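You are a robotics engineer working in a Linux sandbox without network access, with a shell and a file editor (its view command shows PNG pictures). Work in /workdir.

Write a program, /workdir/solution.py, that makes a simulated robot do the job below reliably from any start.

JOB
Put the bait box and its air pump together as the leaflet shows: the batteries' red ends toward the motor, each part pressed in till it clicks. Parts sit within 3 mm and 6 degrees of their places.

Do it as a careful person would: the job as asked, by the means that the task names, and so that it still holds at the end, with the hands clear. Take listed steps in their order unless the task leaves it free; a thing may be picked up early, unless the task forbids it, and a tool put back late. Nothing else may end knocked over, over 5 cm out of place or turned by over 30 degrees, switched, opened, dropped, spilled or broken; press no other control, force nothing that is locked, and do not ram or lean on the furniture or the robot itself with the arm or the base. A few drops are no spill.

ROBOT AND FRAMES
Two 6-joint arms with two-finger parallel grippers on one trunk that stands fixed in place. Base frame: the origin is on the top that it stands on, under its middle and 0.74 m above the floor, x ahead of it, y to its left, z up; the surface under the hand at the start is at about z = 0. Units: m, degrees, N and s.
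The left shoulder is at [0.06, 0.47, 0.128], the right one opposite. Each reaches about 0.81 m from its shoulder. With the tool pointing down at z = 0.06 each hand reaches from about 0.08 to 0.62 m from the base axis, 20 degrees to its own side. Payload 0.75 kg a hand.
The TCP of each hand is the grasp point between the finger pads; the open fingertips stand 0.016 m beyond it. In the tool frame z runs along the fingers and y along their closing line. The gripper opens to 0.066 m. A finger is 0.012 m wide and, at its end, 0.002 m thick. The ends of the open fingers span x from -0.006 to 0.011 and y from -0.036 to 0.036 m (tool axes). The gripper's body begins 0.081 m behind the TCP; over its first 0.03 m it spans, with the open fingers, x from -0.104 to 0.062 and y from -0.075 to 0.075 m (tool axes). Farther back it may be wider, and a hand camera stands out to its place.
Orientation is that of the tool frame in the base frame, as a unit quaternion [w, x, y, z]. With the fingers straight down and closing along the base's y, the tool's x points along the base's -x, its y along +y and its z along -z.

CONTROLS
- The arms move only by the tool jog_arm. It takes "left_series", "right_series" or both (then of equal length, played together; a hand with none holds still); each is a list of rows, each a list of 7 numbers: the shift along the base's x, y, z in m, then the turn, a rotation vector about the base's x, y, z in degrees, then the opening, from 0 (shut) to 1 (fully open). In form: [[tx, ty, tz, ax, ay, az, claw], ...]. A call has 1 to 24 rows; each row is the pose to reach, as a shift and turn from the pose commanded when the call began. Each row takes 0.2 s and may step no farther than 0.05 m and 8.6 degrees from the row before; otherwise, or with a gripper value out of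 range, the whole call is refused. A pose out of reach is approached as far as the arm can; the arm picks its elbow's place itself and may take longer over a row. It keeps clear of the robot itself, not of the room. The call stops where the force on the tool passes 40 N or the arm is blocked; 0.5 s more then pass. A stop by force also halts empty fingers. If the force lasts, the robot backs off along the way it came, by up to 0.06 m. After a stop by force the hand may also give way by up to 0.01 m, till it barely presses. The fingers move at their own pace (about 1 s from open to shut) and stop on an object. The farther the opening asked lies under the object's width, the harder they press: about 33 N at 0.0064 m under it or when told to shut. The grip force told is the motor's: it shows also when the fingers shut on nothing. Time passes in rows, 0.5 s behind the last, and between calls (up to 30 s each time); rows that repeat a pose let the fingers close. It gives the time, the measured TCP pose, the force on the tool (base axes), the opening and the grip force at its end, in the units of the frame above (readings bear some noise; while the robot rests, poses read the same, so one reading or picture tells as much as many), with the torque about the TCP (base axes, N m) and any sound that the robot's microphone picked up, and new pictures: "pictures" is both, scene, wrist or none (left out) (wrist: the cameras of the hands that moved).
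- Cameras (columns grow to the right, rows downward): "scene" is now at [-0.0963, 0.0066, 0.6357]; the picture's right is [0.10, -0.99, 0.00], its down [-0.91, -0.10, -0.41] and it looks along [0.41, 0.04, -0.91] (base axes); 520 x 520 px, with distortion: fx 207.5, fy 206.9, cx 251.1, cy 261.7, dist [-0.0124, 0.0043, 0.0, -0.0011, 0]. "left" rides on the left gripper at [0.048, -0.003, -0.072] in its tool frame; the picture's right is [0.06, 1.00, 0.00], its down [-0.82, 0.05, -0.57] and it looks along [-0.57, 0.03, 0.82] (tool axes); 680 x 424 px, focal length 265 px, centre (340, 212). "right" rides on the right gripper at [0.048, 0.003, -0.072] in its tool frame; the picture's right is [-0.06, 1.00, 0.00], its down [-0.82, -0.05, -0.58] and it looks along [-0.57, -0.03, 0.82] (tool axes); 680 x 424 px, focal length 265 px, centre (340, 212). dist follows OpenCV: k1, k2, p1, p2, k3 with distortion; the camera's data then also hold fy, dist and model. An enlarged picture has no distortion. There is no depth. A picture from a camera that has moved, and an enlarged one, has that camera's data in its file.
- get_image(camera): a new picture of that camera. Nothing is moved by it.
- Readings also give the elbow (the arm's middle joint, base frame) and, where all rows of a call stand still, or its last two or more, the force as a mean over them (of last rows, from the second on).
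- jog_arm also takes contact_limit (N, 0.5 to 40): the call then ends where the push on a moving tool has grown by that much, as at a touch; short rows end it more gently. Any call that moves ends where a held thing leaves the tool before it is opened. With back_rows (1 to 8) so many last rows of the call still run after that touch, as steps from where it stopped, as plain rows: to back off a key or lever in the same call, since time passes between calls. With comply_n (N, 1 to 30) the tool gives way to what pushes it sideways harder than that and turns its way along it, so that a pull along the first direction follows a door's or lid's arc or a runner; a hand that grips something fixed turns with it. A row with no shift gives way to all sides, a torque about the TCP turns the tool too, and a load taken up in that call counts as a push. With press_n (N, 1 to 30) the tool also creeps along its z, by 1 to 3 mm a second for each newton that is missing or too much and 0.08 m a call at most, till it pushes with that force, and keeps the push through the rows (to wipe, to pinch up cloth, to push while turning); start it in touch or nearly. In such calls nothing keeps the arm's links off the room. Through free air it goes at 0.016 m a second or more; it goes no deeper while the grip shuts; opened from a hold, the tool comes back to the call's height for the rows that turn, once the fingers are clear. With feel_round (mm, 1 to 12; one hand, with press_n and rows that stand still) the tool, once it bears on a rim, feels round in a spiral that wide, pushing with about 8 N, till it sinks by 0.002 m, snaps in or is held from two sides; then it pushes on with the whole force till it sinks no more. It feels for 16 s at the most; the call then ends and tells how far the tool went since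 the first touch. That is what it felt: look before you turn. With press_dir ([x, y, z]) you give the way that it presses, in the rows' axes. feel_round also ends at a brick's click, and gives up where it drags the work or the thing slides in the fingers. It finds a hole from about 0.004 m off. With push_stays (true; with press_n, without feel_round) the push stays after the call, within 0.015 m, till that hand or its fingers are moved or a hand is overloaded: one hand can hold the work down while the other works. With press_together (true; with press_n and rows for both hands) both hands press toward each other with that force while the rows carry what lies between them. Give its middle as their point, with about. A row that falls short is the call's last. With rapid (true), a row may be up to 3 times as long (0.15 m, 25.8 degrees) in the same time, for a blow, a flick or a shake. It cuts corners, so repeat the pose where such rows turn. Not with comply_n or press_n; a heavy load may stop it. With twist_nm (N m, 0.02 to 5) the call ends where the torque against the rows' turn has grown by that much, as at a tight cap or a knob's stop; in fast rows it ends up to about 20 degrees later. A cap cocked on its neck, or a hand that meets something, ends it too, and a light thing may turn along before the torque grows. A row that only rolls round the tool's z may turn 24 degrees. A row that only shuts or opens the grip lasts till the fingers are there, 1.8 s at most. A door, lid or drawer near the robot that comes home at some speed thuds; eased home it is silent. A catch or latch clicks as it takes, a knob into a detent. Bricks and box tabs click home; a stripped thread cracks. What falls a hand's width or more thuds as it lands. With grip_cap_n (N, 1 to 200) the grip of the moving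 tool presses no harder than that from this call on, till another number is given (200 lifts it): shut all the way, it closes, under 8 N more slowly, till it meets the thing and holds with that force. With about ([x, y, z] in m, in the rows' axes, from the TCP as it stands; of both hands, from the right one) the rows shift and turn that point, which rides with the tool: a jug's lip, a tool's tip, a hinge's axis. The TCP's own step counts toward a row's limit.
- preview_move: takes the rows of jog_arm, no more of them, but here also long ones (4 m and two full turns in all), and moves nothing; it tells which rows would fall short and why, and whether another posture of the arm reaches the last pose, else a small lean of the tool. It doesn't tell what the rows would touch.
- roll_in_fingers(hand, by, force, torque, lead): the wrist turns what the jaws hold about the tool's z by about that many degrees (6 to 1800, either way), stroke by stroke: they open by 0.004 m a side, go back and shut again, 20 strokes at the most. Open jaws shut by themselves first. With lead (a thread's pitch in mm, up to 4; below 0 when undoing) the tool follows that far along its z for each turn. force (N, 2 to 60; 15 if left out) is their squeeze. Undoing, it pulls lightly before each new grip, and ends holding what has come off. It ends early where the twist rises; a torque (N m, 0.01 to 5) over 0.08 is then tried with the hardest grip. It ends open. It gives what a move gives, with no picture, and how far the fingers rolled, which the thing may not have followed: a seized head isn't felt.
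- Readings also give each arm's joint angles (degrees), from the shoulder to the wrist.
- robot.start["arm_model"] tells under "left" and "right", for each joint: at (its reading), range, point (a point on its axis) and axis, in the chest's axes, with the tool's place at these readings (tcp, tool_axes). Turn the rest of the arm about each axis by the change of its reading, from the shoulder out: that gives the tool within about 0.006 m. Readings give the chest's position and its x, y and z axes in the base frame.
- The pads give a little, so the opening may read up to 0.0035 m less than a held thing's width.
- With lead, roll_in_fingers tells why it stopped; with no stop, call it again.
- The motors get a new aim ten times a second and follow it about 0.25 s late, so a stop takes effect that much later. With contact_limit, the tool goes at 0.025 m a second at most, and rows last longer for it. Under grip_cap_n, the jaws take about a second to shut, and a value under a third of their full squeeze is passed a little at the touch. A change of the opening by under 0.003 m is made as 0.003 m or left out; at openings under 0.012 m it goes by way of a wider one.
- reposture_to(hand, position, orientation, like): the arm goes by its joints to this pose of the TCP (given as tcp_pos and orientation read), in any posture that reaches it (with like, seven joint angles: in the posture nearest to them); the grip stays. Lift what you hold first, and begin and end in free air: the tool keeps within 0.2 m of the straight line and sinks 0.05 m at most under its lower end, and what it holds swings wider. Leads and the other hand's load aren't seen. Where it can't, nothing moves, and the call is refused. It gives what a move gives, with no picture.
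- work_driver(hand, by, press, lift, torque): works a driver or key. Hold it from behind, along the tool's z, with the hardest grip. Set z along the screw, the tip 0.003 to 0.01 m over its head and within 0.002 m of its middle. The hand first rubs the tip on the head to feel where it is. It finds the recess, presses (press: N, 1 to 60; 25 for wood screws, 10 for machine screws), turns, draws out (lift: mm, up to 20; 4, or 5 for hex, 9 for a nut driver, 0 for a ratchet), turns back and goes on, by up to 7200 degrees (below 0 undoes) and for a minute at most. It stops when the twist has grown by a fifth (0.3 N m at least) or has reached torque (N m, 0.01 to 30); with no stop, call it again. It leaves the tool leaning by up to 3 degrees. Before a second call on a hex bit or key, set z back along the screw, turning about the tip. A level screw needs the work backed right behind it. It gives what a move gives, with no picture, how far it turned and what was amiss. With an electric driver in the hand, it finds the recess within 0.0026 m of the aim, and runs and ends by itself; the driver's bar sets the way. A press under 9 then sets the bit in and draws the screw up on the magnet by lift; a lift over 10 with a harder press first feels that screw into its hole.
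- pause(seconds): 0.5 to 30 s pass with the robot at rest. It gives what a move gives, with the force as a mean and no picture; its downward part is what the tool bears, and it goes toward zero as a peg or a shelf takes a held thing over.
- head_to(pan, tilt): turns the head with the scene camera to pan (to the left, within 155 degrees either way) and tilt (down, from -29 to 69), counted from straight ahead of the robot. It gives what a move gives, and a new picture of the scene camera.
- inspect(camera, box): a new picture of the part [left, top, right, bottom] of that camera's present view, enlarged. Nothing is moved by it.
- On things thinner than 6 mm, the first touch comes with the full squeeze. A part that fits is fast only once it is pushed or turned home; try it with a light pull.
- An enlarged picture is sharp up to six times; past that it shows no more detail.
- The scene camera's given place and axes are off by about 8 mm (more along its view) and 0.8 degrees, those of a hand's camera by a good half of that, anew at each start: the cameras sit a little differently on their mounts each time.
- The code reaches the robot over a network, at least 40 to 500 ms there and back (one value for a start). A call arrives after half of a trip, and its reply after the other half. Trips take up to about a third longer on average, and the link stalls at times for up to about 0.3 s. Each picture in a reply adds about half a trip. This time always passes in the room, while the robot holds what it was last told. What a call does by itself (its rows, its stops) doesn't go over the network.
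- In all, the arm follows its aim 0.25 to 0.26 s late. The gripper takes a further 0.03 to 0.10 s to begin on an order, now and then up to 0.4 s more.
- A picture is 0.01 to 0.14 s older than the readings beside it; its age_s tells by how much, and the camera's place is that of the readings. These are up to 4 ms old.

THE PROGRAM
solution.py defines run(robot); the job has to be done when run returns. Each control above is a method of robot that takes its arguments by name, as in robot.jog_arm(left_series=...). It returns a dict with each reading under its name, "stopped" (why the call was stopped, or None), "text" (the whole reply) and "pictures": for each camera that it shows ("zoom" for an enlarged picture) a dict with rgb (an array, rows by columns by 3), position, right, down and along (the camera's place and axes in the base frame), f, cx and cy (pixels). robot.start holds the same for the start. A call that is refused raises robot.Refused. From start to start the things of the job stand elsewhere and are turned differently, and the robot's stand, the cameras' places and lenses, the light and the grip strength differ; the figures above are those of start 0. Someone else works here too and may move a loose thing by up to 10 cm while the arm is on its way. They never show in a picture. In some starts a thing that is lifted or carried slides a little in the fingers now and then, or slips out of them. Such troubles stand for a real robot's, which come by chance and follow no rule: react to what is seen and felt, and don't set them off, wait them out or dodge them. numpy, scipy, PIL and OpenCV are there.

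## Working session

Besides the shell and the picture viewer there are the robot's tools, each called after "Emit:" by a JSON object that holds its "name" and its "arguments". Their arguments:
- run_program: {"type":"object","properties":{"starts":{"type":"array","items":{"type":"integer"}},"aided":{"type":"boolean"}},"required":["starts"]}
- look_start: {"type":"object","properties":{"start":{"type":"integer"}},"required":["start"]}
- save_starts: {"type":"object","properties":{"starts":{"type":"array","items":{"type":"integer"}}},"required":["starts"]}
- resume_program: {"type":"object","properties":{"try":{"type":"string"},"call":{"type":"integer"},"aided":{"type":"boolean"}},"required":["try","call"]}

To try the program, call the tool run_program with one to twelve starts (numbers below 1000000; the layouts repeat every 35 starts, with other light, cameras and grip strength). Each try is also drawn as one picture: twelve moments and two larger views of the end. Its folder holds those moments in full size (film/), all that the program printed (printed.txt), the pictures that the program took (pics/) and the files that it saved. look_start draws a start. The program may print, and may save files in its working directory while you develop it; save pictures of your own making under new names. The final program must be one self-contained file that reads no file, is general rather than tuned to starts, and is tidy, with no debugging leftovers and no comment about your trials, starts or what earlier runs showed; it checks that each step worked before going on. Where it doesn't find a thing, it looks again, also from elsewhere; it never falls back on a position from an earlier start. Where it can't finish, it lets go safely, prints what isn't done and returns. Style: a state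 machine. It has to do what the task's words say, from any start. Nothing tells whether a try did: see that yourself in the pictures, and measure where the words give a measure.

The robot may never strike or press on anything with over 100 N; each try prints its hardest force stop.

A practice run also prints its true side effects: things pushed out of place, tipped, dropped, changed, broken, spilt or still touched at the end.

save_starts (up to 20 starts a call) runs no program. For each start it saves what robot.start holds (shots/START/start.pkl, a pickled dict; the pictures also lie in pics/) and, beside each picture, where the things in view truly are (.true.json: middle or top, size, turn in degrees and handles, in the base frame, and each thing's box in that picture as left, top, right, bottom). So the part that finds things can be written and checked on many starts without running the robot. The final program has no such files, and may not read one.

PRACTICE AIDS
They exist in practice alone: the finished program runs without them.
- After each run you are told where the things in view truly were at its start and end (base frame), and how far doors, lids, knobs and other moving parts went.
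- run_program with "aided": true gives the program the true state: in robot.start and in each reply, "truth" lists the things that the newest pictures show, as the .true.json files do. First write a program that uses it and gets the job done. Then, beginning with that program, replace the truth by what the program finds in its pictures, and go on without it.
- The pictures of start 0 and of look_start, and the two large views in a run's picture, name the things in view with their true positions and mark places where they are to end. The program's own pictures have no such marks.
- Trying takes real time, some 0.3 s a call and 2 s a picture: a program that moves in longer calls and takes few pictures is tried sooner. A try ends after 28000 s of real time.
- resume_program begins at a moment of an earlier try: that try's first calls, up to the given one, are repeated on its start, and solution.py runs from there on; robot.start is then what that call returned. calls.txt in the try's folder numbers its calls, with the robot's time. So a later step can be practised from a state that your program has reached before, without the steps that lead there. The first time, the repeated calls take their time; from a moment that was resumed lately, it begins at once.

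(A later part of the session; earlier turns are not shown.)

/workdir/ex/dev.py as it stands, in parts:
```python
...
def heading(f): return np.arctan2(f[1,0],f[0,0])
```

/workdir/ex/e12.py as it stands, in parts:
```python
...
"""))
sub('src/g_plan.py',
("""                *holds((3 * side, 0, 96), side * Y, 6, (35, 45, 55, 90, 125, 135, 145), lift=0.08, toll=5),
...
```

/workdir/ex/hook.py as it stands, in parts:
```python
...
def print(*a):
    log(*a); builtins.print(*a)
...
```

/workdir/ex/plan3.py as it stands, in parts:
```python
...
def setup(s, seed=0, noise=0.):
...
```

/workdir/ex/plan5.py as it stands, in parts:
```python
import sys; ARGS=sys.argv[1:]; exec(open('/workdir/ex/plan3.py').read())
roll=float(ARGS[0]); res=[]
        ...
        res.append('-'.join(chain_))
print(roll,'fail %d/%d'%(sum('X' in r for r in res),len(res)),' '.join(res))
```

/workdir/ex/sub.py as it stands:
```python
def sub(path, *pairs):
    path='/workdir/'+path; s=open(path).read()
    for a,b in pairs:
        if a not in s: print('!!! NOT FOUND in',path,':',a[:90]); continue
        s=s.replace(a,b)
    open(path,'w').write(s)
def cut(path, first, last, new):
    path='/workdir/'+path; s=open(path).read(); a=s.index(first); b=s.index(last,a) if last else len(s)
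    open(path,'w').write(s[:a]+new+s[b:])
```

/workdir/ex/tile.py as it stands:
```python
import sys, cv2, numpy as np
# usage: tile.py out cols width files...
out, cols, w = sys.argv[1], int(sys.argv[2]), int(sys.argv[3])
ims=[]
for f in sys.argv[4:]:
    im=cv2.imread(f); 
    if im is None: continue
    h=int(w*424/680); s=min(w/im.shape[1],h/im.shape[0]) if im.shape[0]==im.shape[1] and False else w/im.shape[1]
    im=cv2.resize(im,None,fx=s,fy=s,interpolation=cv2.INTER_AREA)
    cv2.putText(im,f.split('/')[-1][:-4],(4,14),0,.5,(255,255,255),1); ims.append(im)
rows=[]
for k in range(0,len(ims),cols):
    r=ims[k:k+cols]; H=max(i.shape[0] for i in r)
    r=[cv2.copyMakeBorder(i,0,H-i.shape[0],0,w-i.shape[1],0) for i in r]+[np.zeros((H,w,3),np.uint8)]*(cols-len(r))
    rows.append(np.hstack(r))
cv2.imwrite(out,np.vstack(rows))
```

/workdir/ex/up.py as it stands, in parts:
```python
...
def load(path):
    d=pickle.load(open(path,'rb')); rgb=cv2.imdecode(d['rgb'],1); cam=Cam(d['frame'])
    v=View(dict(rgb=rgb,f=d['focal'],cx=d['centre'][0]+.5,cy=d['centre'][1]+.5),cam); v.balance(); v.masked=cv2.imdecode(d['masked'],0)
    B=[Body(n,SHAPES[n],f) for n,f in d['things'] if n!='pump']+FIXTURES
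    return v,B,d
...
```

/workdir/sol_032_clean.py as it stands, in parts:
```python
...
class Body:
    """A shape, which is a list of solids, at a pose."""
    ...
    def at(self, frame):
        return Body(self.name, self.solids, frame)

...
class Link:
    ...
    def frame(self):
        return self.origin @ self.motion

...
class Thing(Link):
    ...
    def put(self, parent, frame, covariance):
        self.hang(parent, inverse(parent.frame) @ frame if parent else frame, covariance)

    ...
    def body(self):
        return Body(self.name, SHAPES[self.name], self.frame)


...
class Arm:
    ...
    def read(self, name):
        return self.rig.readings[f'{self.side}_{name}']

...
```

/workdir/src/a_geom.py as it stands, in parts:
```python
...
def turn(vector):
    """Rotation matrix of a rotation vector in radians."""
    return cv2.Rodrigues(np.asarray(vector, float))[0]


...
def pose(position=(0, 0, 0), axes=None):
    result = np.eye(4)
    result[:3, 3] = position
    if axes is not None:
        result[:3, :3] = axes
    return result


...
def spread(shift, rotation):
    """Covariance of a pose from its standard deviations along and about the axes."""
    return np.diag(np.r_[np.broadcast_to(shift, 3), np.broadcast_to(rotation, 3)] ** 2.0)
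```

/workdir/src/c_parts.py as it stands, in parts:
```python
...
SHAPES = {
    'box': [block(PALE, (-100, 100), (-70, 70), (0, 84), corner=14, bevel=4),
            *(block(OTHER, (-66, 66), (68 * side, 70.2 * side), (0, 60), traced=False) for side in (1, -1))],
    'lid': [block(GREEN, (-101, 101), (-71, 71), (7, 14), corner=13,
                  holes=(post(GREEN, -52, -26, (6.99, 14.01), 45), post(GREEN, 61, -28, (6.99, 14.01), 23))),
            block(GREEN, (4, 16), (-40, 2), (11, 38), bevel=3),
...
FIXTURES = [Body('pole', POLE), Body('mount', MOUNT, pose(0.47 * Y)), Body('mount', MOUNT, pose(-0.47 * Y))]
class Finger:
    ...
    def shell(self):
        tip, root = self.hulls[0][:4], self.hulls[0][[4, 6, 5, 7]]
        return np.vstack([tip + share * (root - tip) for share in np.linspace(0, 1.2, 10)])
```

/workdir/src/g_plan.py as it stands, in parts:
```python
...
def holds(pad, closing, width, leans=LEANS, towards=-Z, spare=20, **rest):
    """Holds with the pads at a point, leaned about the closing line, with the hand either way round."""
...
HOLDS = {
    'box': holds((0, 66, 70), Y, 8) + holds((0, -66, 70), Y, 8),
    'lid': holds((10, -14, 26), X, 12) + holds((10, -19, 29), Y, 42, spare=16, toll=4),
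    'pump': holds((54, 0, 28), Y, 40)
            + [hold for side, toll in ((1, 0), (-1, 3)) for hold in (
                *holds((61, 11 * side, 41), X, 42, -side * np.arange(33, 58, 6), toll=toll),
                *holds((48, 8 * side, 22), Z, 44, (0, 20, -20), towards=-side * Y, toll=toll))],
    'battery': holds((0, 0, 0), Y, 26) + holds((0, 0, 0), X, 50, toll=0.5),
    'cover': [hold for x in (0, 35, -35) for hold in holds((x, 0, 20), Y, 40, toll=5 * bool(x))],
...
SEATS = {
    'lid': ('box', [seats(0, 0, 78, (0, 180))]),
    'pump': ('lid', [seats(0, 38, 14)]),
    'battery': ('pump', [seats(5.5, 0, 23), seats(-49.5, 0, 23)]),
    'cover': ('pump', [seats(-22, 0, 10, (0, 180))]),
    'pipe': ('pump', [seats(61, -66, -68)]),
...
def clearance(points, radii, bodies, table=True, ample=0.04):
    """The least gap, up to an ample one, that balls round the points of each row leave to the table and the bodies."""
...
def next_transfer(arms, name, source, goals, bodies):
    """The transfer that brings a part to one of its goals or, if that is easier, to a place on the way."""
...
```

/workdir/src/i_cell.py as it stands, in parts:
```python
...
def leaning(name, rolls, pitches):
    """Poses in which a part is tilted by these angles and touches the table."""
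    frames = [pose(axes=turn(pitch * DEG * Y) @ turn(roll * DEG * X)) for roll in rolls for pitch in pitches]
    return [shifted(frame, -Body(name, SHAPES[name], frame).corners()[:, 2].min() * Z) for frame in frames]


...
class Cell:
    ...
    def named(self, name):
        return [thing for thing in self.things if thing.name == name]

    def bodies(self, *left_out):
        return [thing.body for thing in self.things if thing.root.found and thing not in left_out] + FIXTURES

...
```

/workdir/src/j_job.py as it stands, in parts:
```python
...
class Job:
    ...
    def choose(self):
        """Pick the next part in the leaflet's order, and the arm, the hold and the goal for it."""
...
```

Emit:
{"name": "run_program", "arguments": {"starts": [25,164,165,166,167,168,169,170,171,172], "aided": true}}

```text
start 25: the program ran to its end; ended at 270 s after 165 calls; force stops 0; side effects: none; picture: runs/034_start25/film.png
truly, at the start (base frame, m): bait box middle [0.273, -0.06, 0.043], turned 156.0 degrees; bait box lid middle [0.209, 0.266, 0.019], turned -74.0 degrees; air pump middle [0.167, -0.255, 0.02], turned 31.0 degrees; battery middle [0.469, -0.148, 0.013], turned -96.0 degrees; battery middle [0.478, -0.279, 0.013], turned -46.0 degrees; battery cover middle [0.482, 0.289, 0.017], turned -171.0 degrees; air pipe middle [0.407, -0.373, 0.077], turned -91.0 degrees; hatch plug middle [0.397, 0.171, 0.015], turned -97.0 degrees; parts stand middle [0.373, -0.322, 0.025], turned -91.0 degrees
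truly, at the end (base frame, m): bait box middle [0.274, -0.058, 0.043], turned 156.0 degrees; bait box lid middle [0.274, -0.058, 0.097], turned -24.0 degrees; air pump middle [0.199, -0.178, 0.02], turned 118.0 degrees; battery middle [0.469, -0.148, 0.013], turned -96.0 degrees; battery middle [0.478, -0.279, 0.013], turned -46.0 degrees; battery cover middle [0.482, 0.289, 0.017], turned -171.0 degrees; air pipe middle [0.407, -0.373, 0.077], turned -91.0 degrees; hatch plug middle [0.397, 0.171, 0.015], turned -97.0 degrees; parts stand middle [0.373, -0.322, 0.025], turned -91.0 degrees
Not clicked in: pump, battery, battery, cover, pipe, plug. Last trouble: no hand can bring the pump to its place.
| lid(l9) | pump(r25) DROP !dropped on purpose! recover search | pump(r25) DROP !dropped on purpose! recover searchx7 finish calls 165

start 164: the program ran to its end; ended at 225 s after 181 calls; force stops 0; side effects: none; picture: runs/034_start164/film.png
truly, at the start (base frame, m): bait box middle [0.267, 0.043, 0.043], turned 28.0 degrees; bait box lid middle [0.253, 0.303, 0.019], turned -175.0 degrees; air pump middle [0.139, -0.143, 0.02], turned 105.0 degrees; battery middle [0.447, -0.201, 0.013], turned -111.0 degrees; battery middle [0.474, -0.044, 0.013], turned 150.0 degrees; battery cover middle [0.53, 0.381, 0.017], turned -66.0 degrees; air pipe middle [0.371, -0.213, 0.077], turned -91.0 degrees; hatch plug middle [0.445, 0.102, 0.015], turned -39.0 degrees; parts stand middle [0.336, -0.162, 0.025], turned -91.0 degrees; bait box leaflet middle [0.652, 0.022, 0.133], turned -91.0 degrees
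truly, at the end (base frame, m): bait box middle [0.267, 0.044, 0.043], turned 27.0 degrees; bait box lid middle [0.267, 0.044, 0.097], turned -153.0 degrees; air pump middle [0.285, 0.011, 0.12], turned -153.0 degrees; battery middle [0.447, -0.201, 0.013], turned -111.0 degrees; battery middle [0.474, -0.044, 0.013], turned 150.0 degrees; battery cover middle [0.53, 0.381, 0.017], turned -66.0 degrees; air pipe middle [0.371, -0.213, 0.077], turned -91.0 degrees; hatch plug middle [0.445, 0.102, 0.015], turned -39.0 degrees; parts stand middle [0.336, -0.162, 0.025], turned -91.0 degrees
Not clicked in: battery, battery, cover, pipe, plug. Last trouble: the pump did not go home.
| lid(l1) catch8 | pump(r25) DROP !dropped on purpose! recover search | pump(r18) DROP !dropped on purpose! recover search refit+ press finish calls 181

start 165: the program ran to its end; ended at 326 s after 275 calls; force stops 0; side effects: none; picture: runs/034_start165/film.png
truly, at the start (base frame, m): bait box middle [0.273, -0.06, 0.043], turned 156.0 degrees; bait box lid middle [0.209, 0.266, 0.019], turned -74.0 degrees; air pump middle [0.167, -0.255, 0.02], turned 31.0 degrees; battery middle [0.469, -0.148, 0.013], turned -96.0 degrees; battery middle [0.478, -0.279, 0.013], turned -46.0 degrees; battery cover middle [0.482, 0.289, 0.017], turned -171.0 degrees; air pipe middle [0.407, -0.373, 0.077], turned -91.0 degrees; hatch plug middle [0.397, 0.171, 0.015], turned -97.0 degrees; parts stand middle [0.373, -0.322, 0.025], turned -91.0 degrees
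truly, at the end (base frame, m): bait box middle [0.274, -0.059, 0.043], turned 156.0 degrees; bait box lid middle [0.274, -0.059, 0.097], turned -24.0 degrees; air pump middle [0.289, -0.024, 0.12], turned -25.0 degrees; battery middle [0.469, -0.148, 0.013], turned -96.0 degrees; battery middle [0.478, -0.279, 0.013], turned -46.0 degrees; battery cover middle [0.482, 0.289, 0.017], turned -171.0 degrees; air pipe middle [0.407, -0.373, 0.077], turned -91.0 degrees; hatch plug middle [0.397, 0.171, 0.015], turned -97.0 degrees; parts stand middle [0.373, -0.322, 0.025], turned -91.0 degrees
Not clicked in: battery, battery, cover, pipe, plug. Last trouble: the pump did not go home.
| lid(l9) | pump(r25) DROP !dropped on purpose! recover search | pump(l23) DROP !dropped on purpose! recover search refit-x2 | pump(r42) DROP !dropped on purpose! recover search | pump(r32) press finish calls 275

start 166: the program ran to its end; ended at 408 s after 318 calls; force stops 0; side effects: none; picture: runs/034_start166/film.png
truly, at the start (base frame, m): bait box middle [0.267, 0.097, 0.043], turned -144.0 degrees; bait box lid middle [0.265, 0.363, 0.019], turned 88.0 degrees; air pump middle [0.322, -0.299, 0.02], turned 82.0 degrees; battery middle [0.155, -0.258, 0.013], turned 73.0 degrees; battery middle [0.506, 0.006, 0.013], turned 48.0 degrees; battery cover middle [0.526, 0.434, 0.017], turned -100.0 degrees; air pipe middle [0.515, -0.235, 0.077], turned -96.0 degrees; hatch plug middle [0.455, 0.252, 0.015], turned 149.0 degrees; bait box leaflet middle [0.649, 0.04, 0.133], turned -90.0 degrees; parts stand middle [0.485, -0.181, 0.025], turned -96.0 degrees
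truly, at the end (base frame, m): bait box middle [0.197, -0.049, 0.043], turned 165.0 degrees; bait box lid middle [0.197, -0.049, 0.097], turned -15.0 degrees; air pump middle [0.207, -0.013, 0.12], turned -15.0 degrees; battery middle [0.155, -0.258, 0.013], turned 73.0 degrees; battery middle [0.506, 0.006, 0.013], turned 48.0 degrees; battery cover middle [0.526, 0.434, 0.017], turned -100.0 degrees; air pipe middle [0.515, -0.235, 0.077], turned -96.0 degrees; hatch plug middle [0.455, 0.252, 0.015], turned 149.0 degrees; parts stand middle [0.485, -0.181, 0.025], turned -96.0 degrees
Not clicked in: battery, battery, cover, pipe, plug. Last trouble: the pump did not go home.
| box(l1) set_down | lid(l4) refit-x2 !the lid has moved! recover search refit-x4 | lid(l4) refit+ | pump(r28) DROP !dropped on purpose! recover search | pump(l25) DROP !dropped on purpose! recover search | pump(l20) DROP !dropped on purpose! recover search refit-x2 | pump(l5) press finish calls 318

start 167: the program ran to its end; ended at 418 s after 279 calls; force stops 0; side effects: none; picture: runs/034_start167/film.png
truly, at the start (base frame, m): bait box middle [0.197, 0.04, 0.043], turned 165.0 degrees; bait box lid middle [0.338, 0.384, 0.019], turned 144.0 degrees; air pump middle [0.121, -0.143, 0.02], turned -24.0 degrees; battery middle [0.462, -0.122, 0.013], turned -63.0 degrees; battery middle [0.229, -0.282, 0.013], turned 179.0 degrees; battery cover middle [0.366, 0.181, 0.017], turned 86.0 degrees; air pipe middle [0.394, -0.248, 0.077], turned -85.0 degrees; hatch plug middle [0.373, -0.068, 0.015], turned -44.0 degrees; parts stand middle [0.354, -0.201, 0.025], turned -85.0 degrees
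truly, at the end (base frame, m): bait box middle [0.198, 0.04, 0.043], turned 166.0 degrees; bait box lid middle [0.198, 0.04, 0.097], turned 166.0 degrees; air pump middle [0.189, 0.003, 0.12], turned 166.0 degrees; battery middle [0.462, -0.122, 0.013], turned -63.0 degrees; battery middle [0.236, -0.277, 0.013], turned -173.0 degrees; battery cover middle [0.366, 0.181, 0.017], turned 86.0 degrees; air pipe middle [0.394, -0.248, 0.077], turned -85.0 degrees; hatch plug middle [0.373, -0.068, 0.015], turned -44.0 degrees; parts stand middle [0.354, -0.201, 0.025], turned -85.0 degrees
Not clicked in: battery, battery, cover, pipe, plug. Last trouble: the pump did not go home.
| lid(l1) | pump(r24) DROP !dropped on purpose! recover search | pump(r20) DROP !dropped on purpose! recover search | pump(r37) DROP !dropped on purpose! recover search | pump(r35) set_down | pump(r1) refit- press finish calls 279

start 168: the program ran to its end; ended at 1118 s after 532 calls; force stops 0; side effects: none; picture: runs/034_start168/film.png
truly, at the start (base frame, m): bait box middle [0.241, 0.004, 0.043], turned -168.0 degrees; bait box lid middle [0.21, 0.271, 0.019], turned 109.0 degrees; air pump middle [0.351, -0.384, 0.02], turned 170.0 degrees; battery middle [0.56, -0.313, 0.013], turned 125.0 degrees; battery middle [0.227, -0.257, 0.013], turned -30.0 degrees; battery cover middle [0.387, 0.287, 0.017], turned 58.0 degrees; air pipe middle [0.395, -0.292, 0.077], turned -87.0 degrees; hatch plug middle [0.601, 0.245, 0.015], turned 165.0 degrees; parts stand middle [0.358, -0.244, 0.025], turned -87.0 degrees
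truly, at the end (base frame, m): bait box middle [0.24, 0.005, 0.043], turned -168.0 degrees; bait box lid middle [0.24, 0.005, 0.097], turned -168.0 degrees; air pump middle [0.255, -0.269, 0.02], turned 179.0 degrees; battery middle [0.56, -0.313, 0.013], turned 125.0 degrees; battery middle [0.285, -0.159, 0.013], turned -30.0 degrees; battery cover middle [0.387, 0.287, 0.017], turned 58.0 degrees; air pipe middle [0.396, -0.294, 0.077], turned -88.0 degrees; hatch plug middle [0.601, 0.245, 0.015], turned 165.0 degrees; parts stand middle [0.358, -0.244, 0.025], turned -87.0 degrees
Not clicked in: pump, battery, battery, cover, pipe, plug. Last trouble: the pump is not found.
| lid(l1) | pump(r24) DROP !dropped on purpose! recover search lean-x3 search lean-x3 search lean-x3 search lean-x3 search lean-x3 search lean-x3 search lean-x3 search lean-x3 finish calls 532

start 169: the program ran to its end; ended at 442 s after 168 calls; force stops 0; side effects: none; picture: runs/034_start169/film.png
truly, at the start (base frame, m): bait box middle [0.214, 0.056, 0.043], turned 170.0 degrees; bait box lid middle [0.254, 0.322, 0.019], turned -122.0 degrees; air pump middle [0.217, -0.209, 0.02], turned -103.0 degrees; battery middle [0.382, 0.01, 0.013], turned 109.0 degrees; battery middle [0.476, -0.101, 0.013], turned -70.0 degrees; battery cover middle [0.477, 0.325, 0.017], turned -21.0 degrees; air pipe middle [0.378, -0.245, 0.077], turned -115.0 degrees; hatch plug middle [0.472, 0.042, 0.015], turned -20.0 degrees; parts stand middle [0.367, -0.184, 0.025], turned -115.0 degrees; bait box leaflet middle [0.638, 0.045, 0.133], turned -90.0 degrees
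truly, at the end (base frame, m): bait box middle [0.214, 0.056, 0.043], turned 170.0 degrees; bait box lid middle [0.214, 0.056, 0.097], turned 170.0 degrees; air pump middle [0.239, -0.043, 0.028], turned 172.0 degrees; battery middle [0.382, 0.01, 0.013], turned 109.0 degrees; battery middle [0.476, -0.101, 0.013], turned -70.0 degrees; battery cover middle [0.477, 0.325, 0.017], turned -21.0 degrees; air pipe middle [0.378, -0.245, 0.077], turned -115.0 degrees; hatch plug middle [0.472, 0.042, 0.015], turned -20.0 degrees; parts stand middle [0.367, -0.184, 0.025], turned -115.0 degrees
Not clicked in: pump, battery, battery, cover, pipe, plug. Last trouble: no hand can bring the pump to its place.
| lid(l1) | pump(r18) DROP !dropped on purpose! recover search refit-x8 lean-x3 refit-x8 | pump(r1) DROP !dropped on purpose! recover search refit-x8 lean+ search refit-x6 lean+ search refit-x6 lean+ search refit-x6 lean+ search refit-x6 lean+ search refit-x6 lean+ search refit-x6 lean+ finish calls 168

start 170: the program ran to its end; ended at 401 s after 336 calls; force stops 0; side effects: bait pump was dropped, not set down; picture: runs/034_start170/film.png
truly, at the start (base frame, m): bait box middle [0.45, 0.047, 0.043], turned -90.0 degrees; bait box lid middle [0.279, 0.296, 0.019], turned -175.0 degrees; air pump middle [0.237, -0.03, 0.02], turned -21.0 degrees; battery middle [0.41, -0.101, 0.013], turned 178.0 degrees; battery middle [0.246, 0.113, 0.013], turned 62.0 degrees; battery cover middle [0.473, 0.384, 0.017], turned -55.0 degrees; air pipe middle [0.386, -0.29, 0.077], turned -93.0 degrees; hatch plug middle [0.485, -0.135, 0.015], turned 75.0 degrees; parts stand middle [0.354, -0.238, 0.025], turned -93.0 degrees; bait box leaflet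 middle [0.651, 0.049, 0.133], turned -90.0 degrees
truly, at the end (base frame, m): bait box middle [0.157, -0.153, 0.043], turned 135.0 degrees; bait box lid middle [0.157, -0.153, 0.097], turned -45.0 degrees; air pump middle [0.184, -0.127, 0.12], turned -45.0 degrees; battery middle [0.419, -0.119, 0.013], turned 173.0 degrees; battery middle [0.246, 0.113, 0.013], turned 62.0 degrees; battery cover middle [0.473, 0.384, 0.017], turned -55.0 degrees; air pipe middle [0.386, -0.29, 0.077], turned -93.0 degrees; hatch plug middle [0.485, -0.135, 0.015], turned 75.0 degrees; parts stand middle [0.354, -0.238, 0.025], turned -93.0 degrees
Not clicked in: battery, battery, cover, pipe, plug. Last trouble: dropped on purpose.
| box(r20) set_down | lid(l5) set_down | lid(r3) | pump(r24) !the right arm stopped in row 5 (right hand): the held thing left the t! recover search | pump(r28) DROP !dropped on purpose! recover search | pump(r24) DROP !dropped on purpose! recover search | pump(r1) DROP !dropped on purpose! recover searchx2 | pump(l39) set_down | pump(r2) finish calls 336

start 171: the program ran to its end; ended at 355 s after 321 calls; force stops 0; side effects: none; picture: runs/034_start171/film.png
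truly, at the start (base frame, m): bait box middle [0.39, -0.027, 0.043], turned -163.0 degrees; bait box lid middle [0.218, 0.288, 0.019], turned -61.0 degrees; air pump middle [0.407, -0.204, 0.02], turned 3.0 degrees; battery middle [0.451, -0.336, 0.013], turned -48.0 degrees; battery middle [0.227, -0.225, 0.013], turned 107.0 degrees; battery cover middle [0.433, 0.264, 0.017], turned -149.0 degrees; air pipe middle [0.325, -0.413, 0.077], turned -107.0 degrees; hatch plug middle [0.218, -0.136, 0.015], turned -157.0 degrees; parts stand middle [0.306, -0.355, 0.025], turned -107.0 degrees
truly, at the end (base frame, m): bait box middle [0.198, 0.023, 0.043], turned 180.0 degrees; bait box lid middle [0.198, 0.023, 0.097], turned 180.0 degrees; air pump middle [0.198, -0.015, 0.12], turned 179.0 degrees; battery middle [0.451, -0.336, 0.013], turned -48.0 degrees; battery middle [0.539, -0.158, 0.013], turned 93.0 degrees; battery cover middle [0.433, 0.264, 0.017], turned -149.0 degrees; air pipe middle [0.325, -0.413, 0.077], turned -107.0 degrees; hatch plug middle [0.218, -0.136, 0.015], turned -157.0 degrees; parts stand middle [0.306, -0.355, 0.025], turned -107.0 degrees
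Not clicked in: battery, battery, cover, pipe, plug. Last trouble: the pump did not go home.
| box(r18) refit-x2 search | box(l0) set_down | lid(l1) | pump(r17) DROP !dropped on purpose! recover search refit-x2 | pump(r21) DROP !dropped on purpose! recover search | pump(r35) DROP !dropped on purpose! recover search | pump(r34) set_down | pump(r0) press finish calls 321

start 172: the program ran to its end; ended at 473 s after 342 calls; force stops 0; side effects: none; picture: runs/034_start172/film.png
truly, at the start (base frame, m): bait box middle [0.294, 0.055, 0.043], turned 92.0 degrees; bait box lid middle [0.041, 0.202, 0.019], turned -152.0 degrees; air pump middle [0.168, -0.049, 0.02], turned 84.0 degrees; battery middle [0.074, -0.062, 0.013], turned 73.0 degrees; battery middle [0.342, -0.108, 0.013], turned 159.0 degrees; battery cover middle [0.214, 0.414, 0.017], turned -79.0 degrees; air pipe middle [0.313, -0.306, 0.077], turned -76.0 degrees; hatch plug middle [0.259, -0.132, 0.015], turned 75.0 degrees; bait box leaflet middle [0.554, 0.049, 0.133], turned -90.0 degrees; parts stand middle [0.267, -0.266, 0.025], turned -76.0 degrees
truly, at the end (base frame, m): bait box middle [0.296, 0.056, 0.043], turned 94.0 degrees; bait box lid middle [0.296, 0.056, 0.097], turned -86.0 degrees; air pump middle [0.333, 0.059, 0.12], turned -86.0 degrees; battery middle [0.074, -0.062, 0.013], turned 73.0 degrees; battery middle [0.342, -0.108, 0.013], turned 159.0 degrees; battery cover middle [0.214, 0.414, 0.017], turned -79.0 degrees; air pipe middle [0.311, -0.295, 0.076], turned -56.0 degrees; hatch plug middle [0.259, -0.132, 0.015], turned 75.0 degrees; parts stand middle [0.268, -0.268, 0.025], turned -74.0 degrees
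Not clicked in: battery, battery, cover, pipe, plug. Last trouble: the pump did not go home.
| lid(l0) | pump(r27) DROP !dropped on purpose! recover search | pump(r25) DROP !dropped on purpose! recover search | pump(r24) DROP !dropped on purpose! recover search | pump(r24) set_down | pump(r18) set_down | pump(l5) press finish calls 342
```

```bash
cd /workdir && for s in 25 168 169 170; do echo "#### $s"; grep -n "FORCED\|TRUTH\|locate pump\|leaning\|TROUBLE\|  hold\|heard" runs/034_start$s/log.txt | sed 's/bait box [^;]*;//g; s/battery [^;]*;//g; s/hatch plug [^;]*//; s/air pipe [^;]*;//' | uniq -f1 | cut -c1-190 | head -34; done
```

```text
#### 25
11:  locate pump [ 153 -237   20]/[88 24 24] 4.5s
13:  locate pump [ 153 -237   20]/[88 24 24] 10.1s
33:  TRUTH   air pump [ 167 -255   20] y31 t90;     
36:  hold 9 from [213 266   0]/[  0   0 -74] to [276 -61  78]/[  0   0 -24] seat
81:  call 85 t125 {} stopped: None {'heard': 'snap'} F [-4.0, 2.6, 14.9] w 0.0134
88:  TRUTH   air pump [ 167 -255   20] y31 t90;     
91:  hold 25 from [ 155 -232   20]/[88 24 24] to [ 120 -220   20]/[  0 127 127] table
101:  FORCED DROP at [ 141 -242   78]/[83 44 43]
102:  TROUBLE dropped on purpose
105:  locate pump False 9.5s
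110:  locate pump [ 130 -251   20]/[84 39 39] 7.3s
112:  locate pump [ 130 -251   20]/[84 39 39] 17.5s
114:  TRUTH   air pump [ 150 -268   20] y50 t90;     
117:  hold 25 from [ 130 -251   20]/[84 39 39] to [ 120 -220   20]/[  0 127 127] table
127:  FORCED DROP at [ 130 -237  128]/[ 21 118 117]
128:  TROUBLE dropped on purpose
131:  locate pump False 3.4s
136:  locate pump [ 177 -191   20]/[54 89 89] 2.0s
138:  TRUTH   air pump [ 199 -178   20] y118 t90;     
144:  locate pump [ 177 -192   20]/[54 89 89] 2.8s
146:  TRUTH   air pump [ 199 -178   20] y118 t90;     
152:  locate pump [ 177 -191   20]/[54 89 89] 3.0s
154:  TRUTH   air pump [ 199 -178   20] y118 t90;     
160:  locate pump [ 177 -191   20]/[54 89 89] 2.5s
162:  TRUTH   air pump [ 199 -178   20] y118 t90;     
168:  locate pump [ 177 -191   20]/[54 89 89] 3.4s
170:  TRUTH   air pump [ 199 -178   20] y118 t90;     
176:  locate pump [ 177 -191   20]/[54 89 89] 2.5s
178:  TRUTH   air pump [ 199 -178   20] y118 t90;     
184:  locate pump [ 177 -192   20]/[54 89 89] 2.6s
186:  TRUTH   air pump [ 199 -178   20] y118 t90;     
#### 168
11:  locate pump False 0.1s
25:  locate pump [ 364 -417   20]/[ 11 122 122] 2.0s
35:  TRUTH   air pump [ 351 -384   20] y170 t90;     
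38:  hold 1 from [215 271   0]/[  0   0 109] to [246   4  78]/[   0    0 -168] seat
78:  call 72 t98 {} stopped: None {'heard': 'snap'} F [2.1, -6.2, 16.6] w 0.0133
85:  TRUTH   air pump [ 351 -384   20] y170 t90;     
89:  hold 24 from [ 350 -414   20]/[ 11 122 122] to [ 120 -220   20]/[ 52 -91 -91] table
99:  FORCED DROP at [ 258 -343  128]/[  16 -119 -119]
100:  TROUBLE dropped on purpose
103:  locate pump False 5.5s
108:  locate pump False 3.6s
112:  locate pump False 0.1s
114:  locate pump False 2.5s
116:  leaning pump False 17.1s
118:  leaning pump False 0.1s
120:  leaning pump False 24.1s
123:  locate pump False 1.1s
126:  locate pump False 1.4s
129:  locate pump False 0.3s
132:  locate pump False 2.4s
135:  locate pump False 1.2s
138:  locate pump False 1.4s
141:  locate pump False 0.1s
147:  locate pump False 2.7s
153:  locate pump False 3.2s
156:  locate pump False 5.2s
159:  locate pump False 0.1s
170:  TRUTH   air pump [ 255 -269   20] y179 t173;     
173:  locate pump False 0.1s
178:  locate pump False 1.5s
180:  locate pump False 0.1s
182:  locate pump False 1.7s
184:  leaning pump False 11.3s
186:  leaning pump False 0.1s
#### 169
11:  locate pump [ 249 -211   20]/[ 63 -78 -79] 5.7s
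13:  locate pump [ 249 -211   20]/[ 63 -78 -79] 11.5s
32:  TRUTH   air pump [ 217 -209   20] y-103 t90;     
35:  hold 1 from [257 324   0]/[   0    0 -122] to [217  57  78]/[  0   0 170] seat
70:  call 66 t80 {} stopped: None {'heard': 'snap'} F [1.5, -4.7, 23.3] w 0.0134
77:  TRUTH   air pump [ 217 -209   20] y-103 t90;     
81:  hold 18 from [ 246 -215   20]/[ 62 -79 -79] to [209  20  92]/[  0   0 170] seat
91:  FORCED DROP at [221 -90 133]/[  39  -45 -158]
92:  call 93 t118 {} stopped: None {'heard': 'thud'} F [-1.1, -5.6, -1.2] w 0.0613
93:  TROUBLE dropped on purpose
96:  locate pump False 2.4s
102:  locate pump False 5.1s
107:  locate pump False 1.9s
113:  locate pump False 2.3s
115:  locate pump False 0.1s
123:  locate pump False 2.5s
129:  locate pump False 3.2s
131:  leaning pump False 19.4s
133:  leaning pump False 0.2s
135:  leaning pump False 22.8s
138:  locate pump False 0.1s
165:  locate pump False 0.2s
171:  locate pump False 0.1s
174:  locate pump [245 -78   0]/[  0   0 176] 1.7s
176:  TRUTH   air pump [241 -79  28] y176 t0;     
179:  hold 1 from [245 -78   0]/[  0   0 176] to [210  19  90]/[ -1  -1 170] seat
189:  FORCED DROP at [238 -93  80]/[  0   2 177]
190:  TROUBLE dropped on purpose
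193:  locate pump False 4.1s
199:  locate pump False 9.0s
204:  locate pump False 1.6s
210:  locate pump False 2.1s
212:  locate pump False 0.1s
220:  locate pump False 6.3s
#### 170
11:  locate pump [257   6  20]/[ 89 -16 -16] 2.0s
32:  TRUTH   air pump [237 -30  20] y-21 t90;     
35:  hold 20 from [445  51   0]/[  0   0 -90] to [ 150 -150    0]/[  0   0 135] table
56:  TRUTH   air pump [237 -30  20] y-21 t90;     
60:  hold 5 from [272 299   0]/[   0    0 -175] to [370  55   0]/[  0   0 -30] table
85:  TRUTH   air pump [237 -30  20] y-21 t90;     
88:  hold 3 from [370  55   0]/[  0   0 -30] to [ 150 -150   78]/[  0   0 -45] seat
125:  call 140 t176 {} stopped: None {'heard': 'snap'} F [0.7, 3.8, 18.7] w 0.0132
132:  TRUTH   air pump [237 -30  20] y-21 t90;     
135:  hold 24 from [240  -1  20]/[ 89 -17 -17] to [370   0  20]/[ 52 -91 -91] table
143:  TROUBLE the right arm stopped in row 5 (right hand): the held thing left the tool; the commanded pose is now the measured one
146:  locate pump [242  -1  20]/[ 89 -16 -16] 4.3s
148:  TRUTH   air pump [239 -29  20] y-21 t90;     
151:  hold 28 from [242  -1  20]/[ 89 -16 -16] to [370   0  20]/[ 52 -91 -91] table
161:  FORCED DROP at [295  -9 130]/[ 72 -60 -47]
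162:  TROUBLE dropped on purpose
165:  locate pump [279  12  20]/[ 78 -54 -54] 3.2s
167:  TRUTH   air pump [260   0  20] y-69 t90;     
170:  hold 24 from [279  12  20]/[ 78 -54 -54] to [370   0  20]/[ 52 -91 -91] table
180:  FORCED DROP at [341  -8 126]/[ 60 -83 -81]
181:  call 203 t253 {} stopped: None {'heard': 'thud'} F [2.7, 3.3, -4.4] w 0.0634
182:  TROUBLE dropped on purpose
185:  locate pump [377 -17   0]/[   0    0 -108] 3.3s
187:  TRUTH   air pump [384 -20  28] y-108 t0;     
190:  hold 1 from [377 -17   0]/[   0    0 -108] to [ 177 -124   92]/[  0   0 -45] seat
200:  FORCED DROP at [ 198 -105  158]/[  1   2 -52]
201:  TROUBLE dropped on purpose
204:  locate pump [252 -39  20]/[-90  -5   5] 2.0s
206:  TRUTH   air pump [255 -14  20] y6 t90;     
220:  hold 39 from [251 -38  20]/[-90  -5   5] to [370  55   0]/[  0   0 -90] table
246:  TRUTH   air pump [378  52  28] y-90 t0;     
250:  hold 2 from [371  55   0]/[  0   0 -90] to [ 177 -124   92]/[  0   0 -45] seat
285:  call 329 t392 {} stopped: None {'heard': 'snap'} F [-0.2, -2.5, 21.7] w 0.0393
292:  TRUTH   air pump [ 184 -127  120] y-45 t0;     
```

```bash
cd /workdir && for s in 25 168 169; do ls runs/034_start$s/o*.jpg | tail -1; done; grep -n "look.*scene" runs/034_start168/log.txt | sed -n '20,34p' | cut -c1-160; grep -h "side effects\|dropped, not" -r runs/*/printed.txt | head
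```

```text
runs/034_start25/o080.jpg
runs/034_start168/o375.jpg
runs/034_start169/o213.jpg
82:  look 32 scene: box 0.97/283 d0.4,0.0 x0; lid 1.00/680 d0.9,0.1 x1
87:  look 34 scene: pump 0.92/215 d1.3,0.1 x0; batt 0.90/184 d0.6,0.0 x2; pipe 0.93/356 d0.4,0.1 x1
91:  look 36 scene: pump 0.98/389 d0.3,0.1 x0; batt 0.97/188 d0.6,0.3 x1; batt 0.80/71 d0.5,0.1 x0; pipe 0.94/316 d0.5,0.1 x0
93:  look 38 scene: pump 0.99/289 d0.8,0.0 x0; batt 0.97/188 d0.6,0.1 x0; batt 0.84/74 d0.5,0.1 x0; pipe 0.94/319 d0.6,0.1 x0
97:  look 40 scene: pump 1.00/157 d2.1,0.2 x1; batt 1.00/88 d0.3,0.0 x0; batt 0.91/105 d0.4,0.1 x0; pipe 0.95/354 d1.7,0.0 x0
105:  look 42 scene: box 0.99/268 d0.4,0.0 x0; lid 0.98/888 d0.6,0.0 x0; cove 1.00/236 d0.4,0.0 x0; plug 0.92/220 d0.8,0.0 x0; NO-batt 0.00/0 d0.0,0.0 x0; batt 
106:  look 43 scene: cove 1.00/384 d0.6,0.0 x0; plug 0.88/212 d0.6,0.0 x0
107:  look 44 scene: box 1.00/80 d0.5,0.0 x0; lid 1.00/168 d0.7,0.0 x0; NO-batt 0.00/0 d0.0,0.0 x0; batt 0.89/168 d0.4,0.0 x0; pipe 0.96/360 d5.9,0.5 x24
109:  look 45 scene: 
111:  look 46 scene: batt 0.91/172 d0.5,0.3 x0
113:  look 47 scene: 
115:  look 48 scene: 
117:  look 49 scene: 
119:  look 50 scene: 
121:  look 51 scene: 
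```

```bash
cd /workdir && python3 ex/tile.py v/a.png 3 600 runs/034_start25/o080.jpg runs/034_start168/o042.jpg runs/034_start168/o044.jpg runs/034_start169/o213.jpg $(ls runs/034_start169/o*.jpg | sed -n '46p;211p'); grep -n "look\|locate\|leaning" runs/034_start169/log.txt | sed -n '/ 4[4-9] /p' | head; tail -40 runs/034_start169/log.txt | cut -c1-150
```

```text
16:  locate plug [474  49   0]/[0 0 0] 0.2s
103:  look 44 right: 
104:  look 45 scene: box 0.89/228 d1.6,0.0 x0; lid 0.96/864 d1.3,0.1 x1; cove 1.00/196 d0.5,0.0 x0; plug 0.98/236 d0.9,0.0 x0; batt 0.98/156 d0.2,0.0 x0; batt 0.80/160 d0.5,0.0 x0; pipe 0.96/376 d1.6,0.2 x1
105:  look 46 scene: box 1.00/104 d1.6,0.0 x0; lid 0.99/352 d1.2,0.1 x1; cove 1.00/384 d0.4,0.0 x0
106:  look 47 scene: batt 0.78/156 d0.5,0.1 x0; pipe 0.97/380 d1.7,0.2 x0
108:  look 48 scene: 
110:  look 49 scene: 
  look 196 scene: pump 0.92/576 d0.4,0.1 x0
  TRUTH bait box [214  56  43] y170 t0; bait box lid [214  56  97] y170 t0; air pump [239 -43  28] y172 t68; battery [382  10  13] y109 t0; battery [ 
== CHOOSE pump right call 164 t 232 
== SEARCH pump right call 164 t 232 
  look 197 scene: box 0.94/244 d1.6,0.0 x0; lid 0.98/776 d2.0,0.1 x0; cove 1.00/188 d0.1,0.0 x0; plug 0.98/236 d0.7,0.0 x0; batt 0.85/136 d0.0,0.0 x0;
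  look 198 scene: box 1.00/108 d1.4,0.0 x0; lid 0.99/316 d1.3,0.1 x0; cove 1.00/384 d0.5,0.0 x0
  look 199 scene: batt 0.80/160 d0.6,0.0 x0; pipe 0.94/368 d1.4,0.0 x0
  locate pump False 2.0s
  look 200 scene: 
  refit pump False [0. 0. 0. 0. 0. 0.]
  look 201 scene: 
  refit pump False [0. 0. 0. 0. 0. 0.]
  look 202 scene: 
  locate pump False 2.4s
  look 203 scene: 
  locate pump False 0.1s
  look 204 scene: 
  refit pump False [0. 0. 0. 0. 0. 0.]
  look 205 scene: 
  refit pump False [0. 0. 0. 0. 0. 0.]
  look 206 scene: 
  locate pump False 0.1s
  look 207 scene: 
  locate pump False 5.1s
  look 208 scene: 
  locate pump False 17.5s
  look 209 scene: 
  refit pump False [0. 0. 0. 0. 0. 0.]
  look 210 scene: 
  refit pump False [0. 0. 0. 0. 0. 0.]
  look 211 scene: 
  locate pump False 2.3s
  look 212 scene: 
  leaning pump [236 -69  21]/[  7  97 144] 13.9s
  look 213 scene: pump 0.91/568 d0.8,0.4 x0
  TRUTH bait box [214  56  43] y170 t0; bait box lid [214  56  97] y170 t0; air pump [239 -43  28] y172 t68; battery [382  10  13] y109 t0; battery [ 
== CHOOSE pump right call 168 t 232 
== FINISH pump right call 168 t 232 
Not clicked in: pump, battery, battery, cover, pipe, plug. Last trouble: no hand can bring the pump to its place.
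| lid(l1) | pump(r18) DROP !dropped on purpose! recover search refit-x8 lean-x3 refit-x8 | pump(r1) DROP !dropped on purpose! recover search refit-x8 
```

View /workdir/v/a.png

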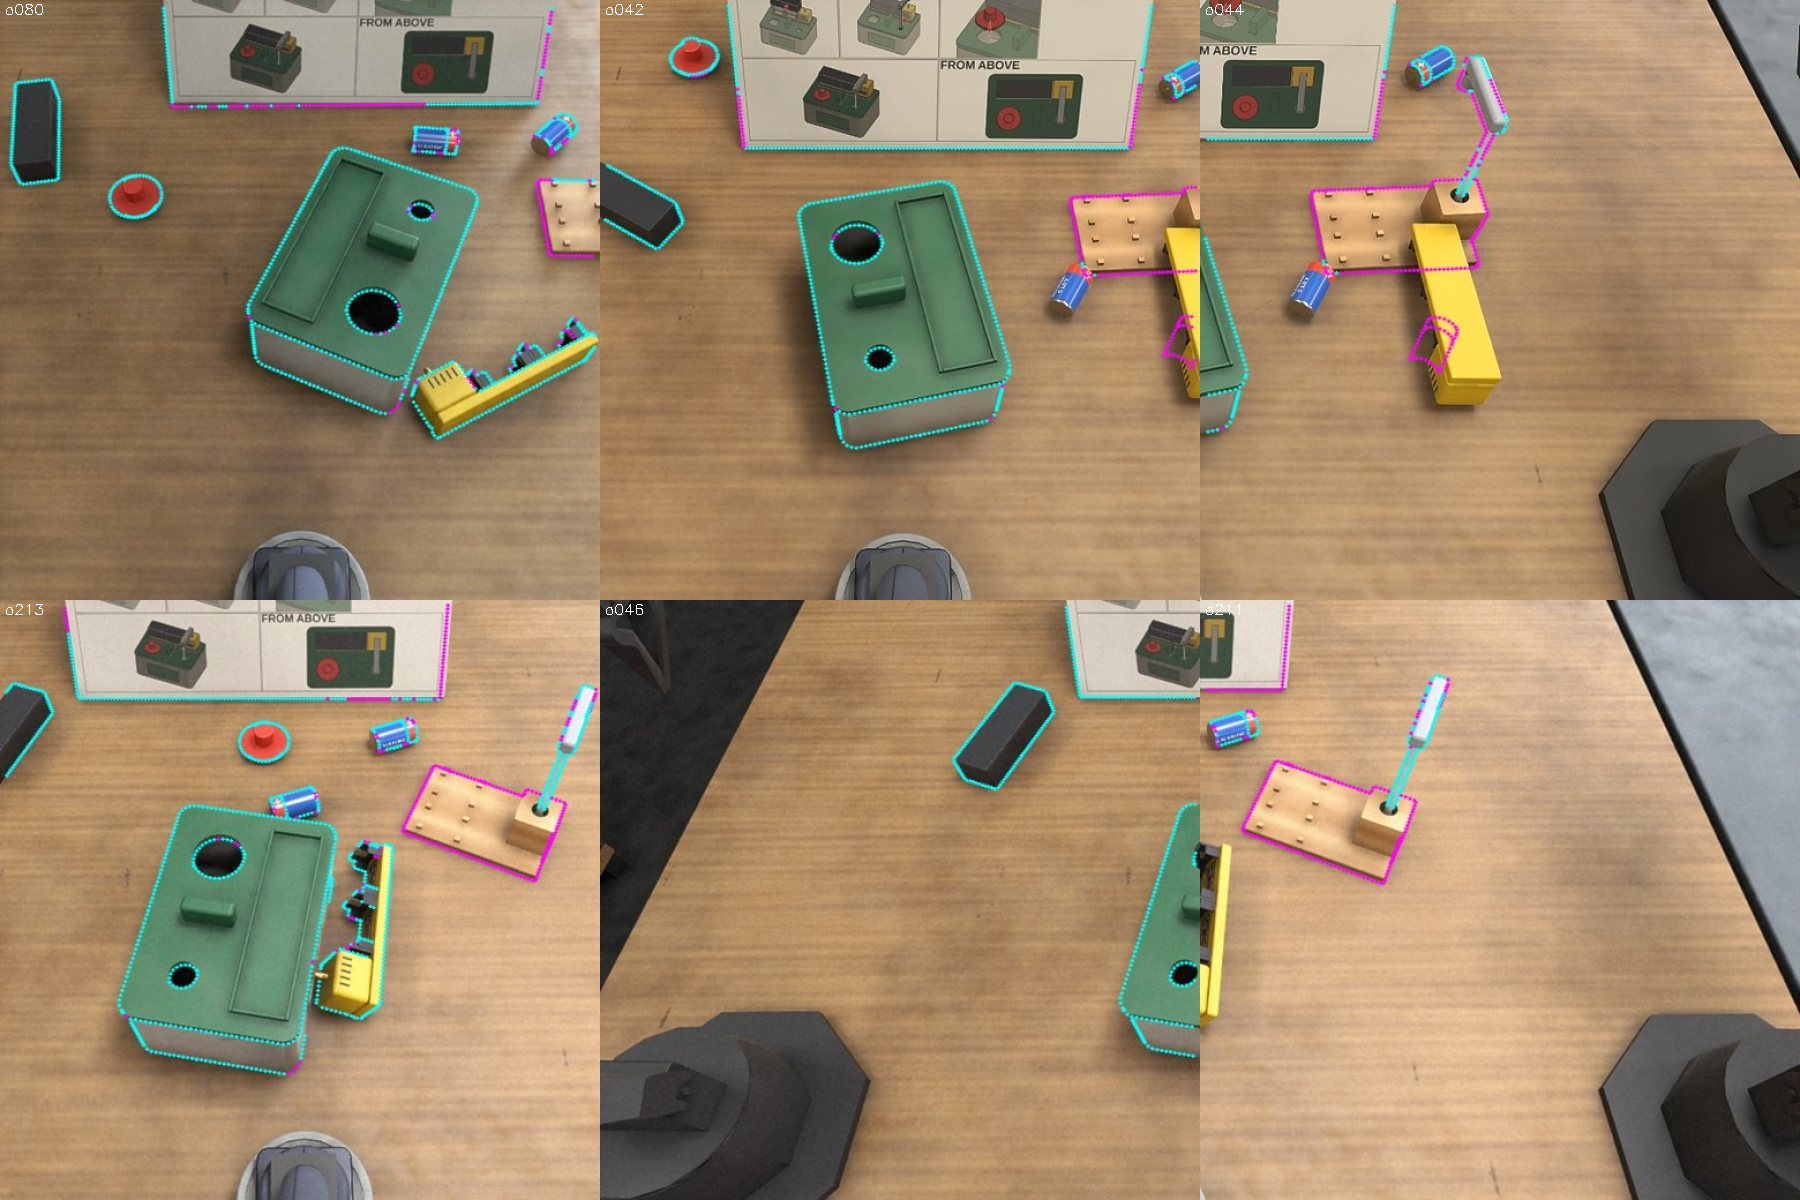

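```bash
cd /workdir && cat > ex/plan6.py <<'EOF'
import sys; ARGS=sys.argv[1:]; exec(open('/workdir/ex/plan3.py').read())
def chain_of(arms,f,goal,B):
    out=[]
    for i in range(5):
        t=next_transfer(arms,'pump',f,[goal],B)
        if not t.arm: out.append('X'); break
        out.append('%s%d'%(t.arm.side[0],HOLDS['pump'].index(t.hold))); f=t.goal
        if t.goal is goal: break
    return '-'.join(out)
arms=setup(0).cell.rig.arms
for path in ('runs/034_start25/o080.pkl','runs/034_start169/o213.pkl'):
    T=pickle.load(open(path,'rb'))['things']; B=[Body(n,SHAPES[n],f) for n,f in T if n!='pump']+FIXTURES
    print(path,chain_of(arms,dict(T)['pump'],dict(T)['lid']@SEATS['pump'][1][0][0],B),flush=True)
res={}
for s in map(int,ARGS):
    job=setup(s); cell=job.cell
    while not cell.lid.seated:
        job.choose(); p=job.part
        if p.seat is None: p.put(None,job.goal,spread(0,0))
        else: p.put(job.parent,job.target,spread(0,0)); p.seated=True
    pump=cell.named('pump')[0]; home=pump.frame; rs=np.random.default_rng(s); goal=cell.lid.frame@SEATS['pump'][1][0][0]
    for roll in (0,0,90,90,90,-90,60):
        for k in range(9999):
            u=rs.uniform(); f=pose((u*home[:3,3]+(1-u)*goal[:3,3])*[1,1,0]+np.r_[rs.normal(size=2)*0.03,0],turn((heading(goal)+rs.normal()*0.8)*Z))@leaning('pump',[roll],[0])[0]
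            sh=pump.body.at(f).shell()[None]
            if clearance(sh,0,cell.bodies(pump),table=False)[0]>0 and clearance(sh,0,[cell.box.body],table=False)[0]<0.025: break
        res.setdefault(roll,[]).append(chain_of(arms,f,goal,cell.bodies(pump)))
for roll,r in res.items(): print(roll,'fail %d/%d'%(sum('X' in x for x in r),len(r)),' '.join(r))
EOF
(OMP_NUM_THREADS=1 timeout 500 python3 ex/plan6.py 0 1 2 3 4 5 6 7 8 9 > /tmp/p6_old.txt 2>&1 &); sleep 8
python3 - <<'EOF'
exec(open('ex/sub.py').read())
sub('src/g_plan.py',("""                *holds((48, 8 * side, 22), Z, 44, (0, 20, -20), towards=-side * Y, toll=toll))],
""","""                *holds((48, 8 * side, 22), Z, 44, (0, 20, -20), towards=-side * Y, toll=toll),
                *holds((6, 10 * side, 5), Z, 10, (0, 20, -20), towards=-side * Y, spare=16, toll=8))],
"""))
EOF
OMP_NUM_THREADS=1 timeout 500 python3 ex/plan6.py 0 1 2 3 4 5 6 7 8 9; echo OLD; cat /tmp/p6_old.txt; grep -h "pump(" runs/03[01]*/printed.txt | grep -o "pump([lr][0-9]*)[^|]*| batt" | cut -c1-60 | tr '\n' ' '
```

```text
runs/034_start25/o080.pkl r31-l21
runs/034_start169/o213.pkl X
0 fail 1/20 r0 r4 l4 X r3 r1 l4 l4 r1 r1 r1 r1 r3 r15-r2 r0 r0 r1 r2 r14 r5
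90 fail 0/30 r24-r17 r25-r15 r22-r1 r27-l21 r18-l1 r18-l1 r18 r24-r18 r21 r27-r17 r27-r17 r27-r17 r17 r17 r19 r24-r15 r24-r15 r28-r18 r21-r2 r21-r2 r21-r2 l21-l9 r19-r0 r22-r2 r21-r0 r25-l23 r24-l23 r24-r18 r25-r18 r30-r18
-90 fail 0/10 r40-r0 r52-r38 r46-l42 r42-r2 r42 r42-r1 r52-r41 r46-r41 r40-r0 r46-l38
60 fail 4/10 X r16-l1 X r23 X r23 r15-r2 r15-r0 r19-r0 X
OLD
runs/034_start25/o080.pkl X
runs/034_start169/o213.pkl X
0 fail 1/20 r0 r4 l4 X r3 r1 l4 l4 r1 r1 r1 r1 r3 r15-r2 r0 r0 r1 r2 r14 r5
90 fail 1/30 r24-r17 r25-r15 r22-r1 r27-l21 r18-l1 r18-l1 r18 r24-r18 r21 r27-r17 r27-r17 r27-r17 r17 r17 r19 r24-r15 r24-r15 r28-r18 r21-r2 r21-r2 r21-r2 l21-l9 r19-r0 r22-r2 r21-r0 r25-l23 r24-l23 r24-r18 r25-r18 X
-90 fail 2/10 r34-r0 X r40-l36 r36-r2 r36 r36-r1 X r40-r35 r34-r0 r40-l32
60 fail 4/10 X r16-l1 X r23 X r23 r15-r2 r15-r0 r19-r0 X
pump(r18) press | batt pump(r6) press | batt pump(r2) press | batt pump(r0) press | batt pump(l0) press | batt pump(r17) press | batt pump(r18) press | batt pump(l21) | batt pump(r3) press | batt pump(r0) catch5 | batt pump(r1) press | batt pump(r1) | batt pump(r0) | batt pump(r19) press | batt pump(l21) | batt pump(l3) press | batt 
```

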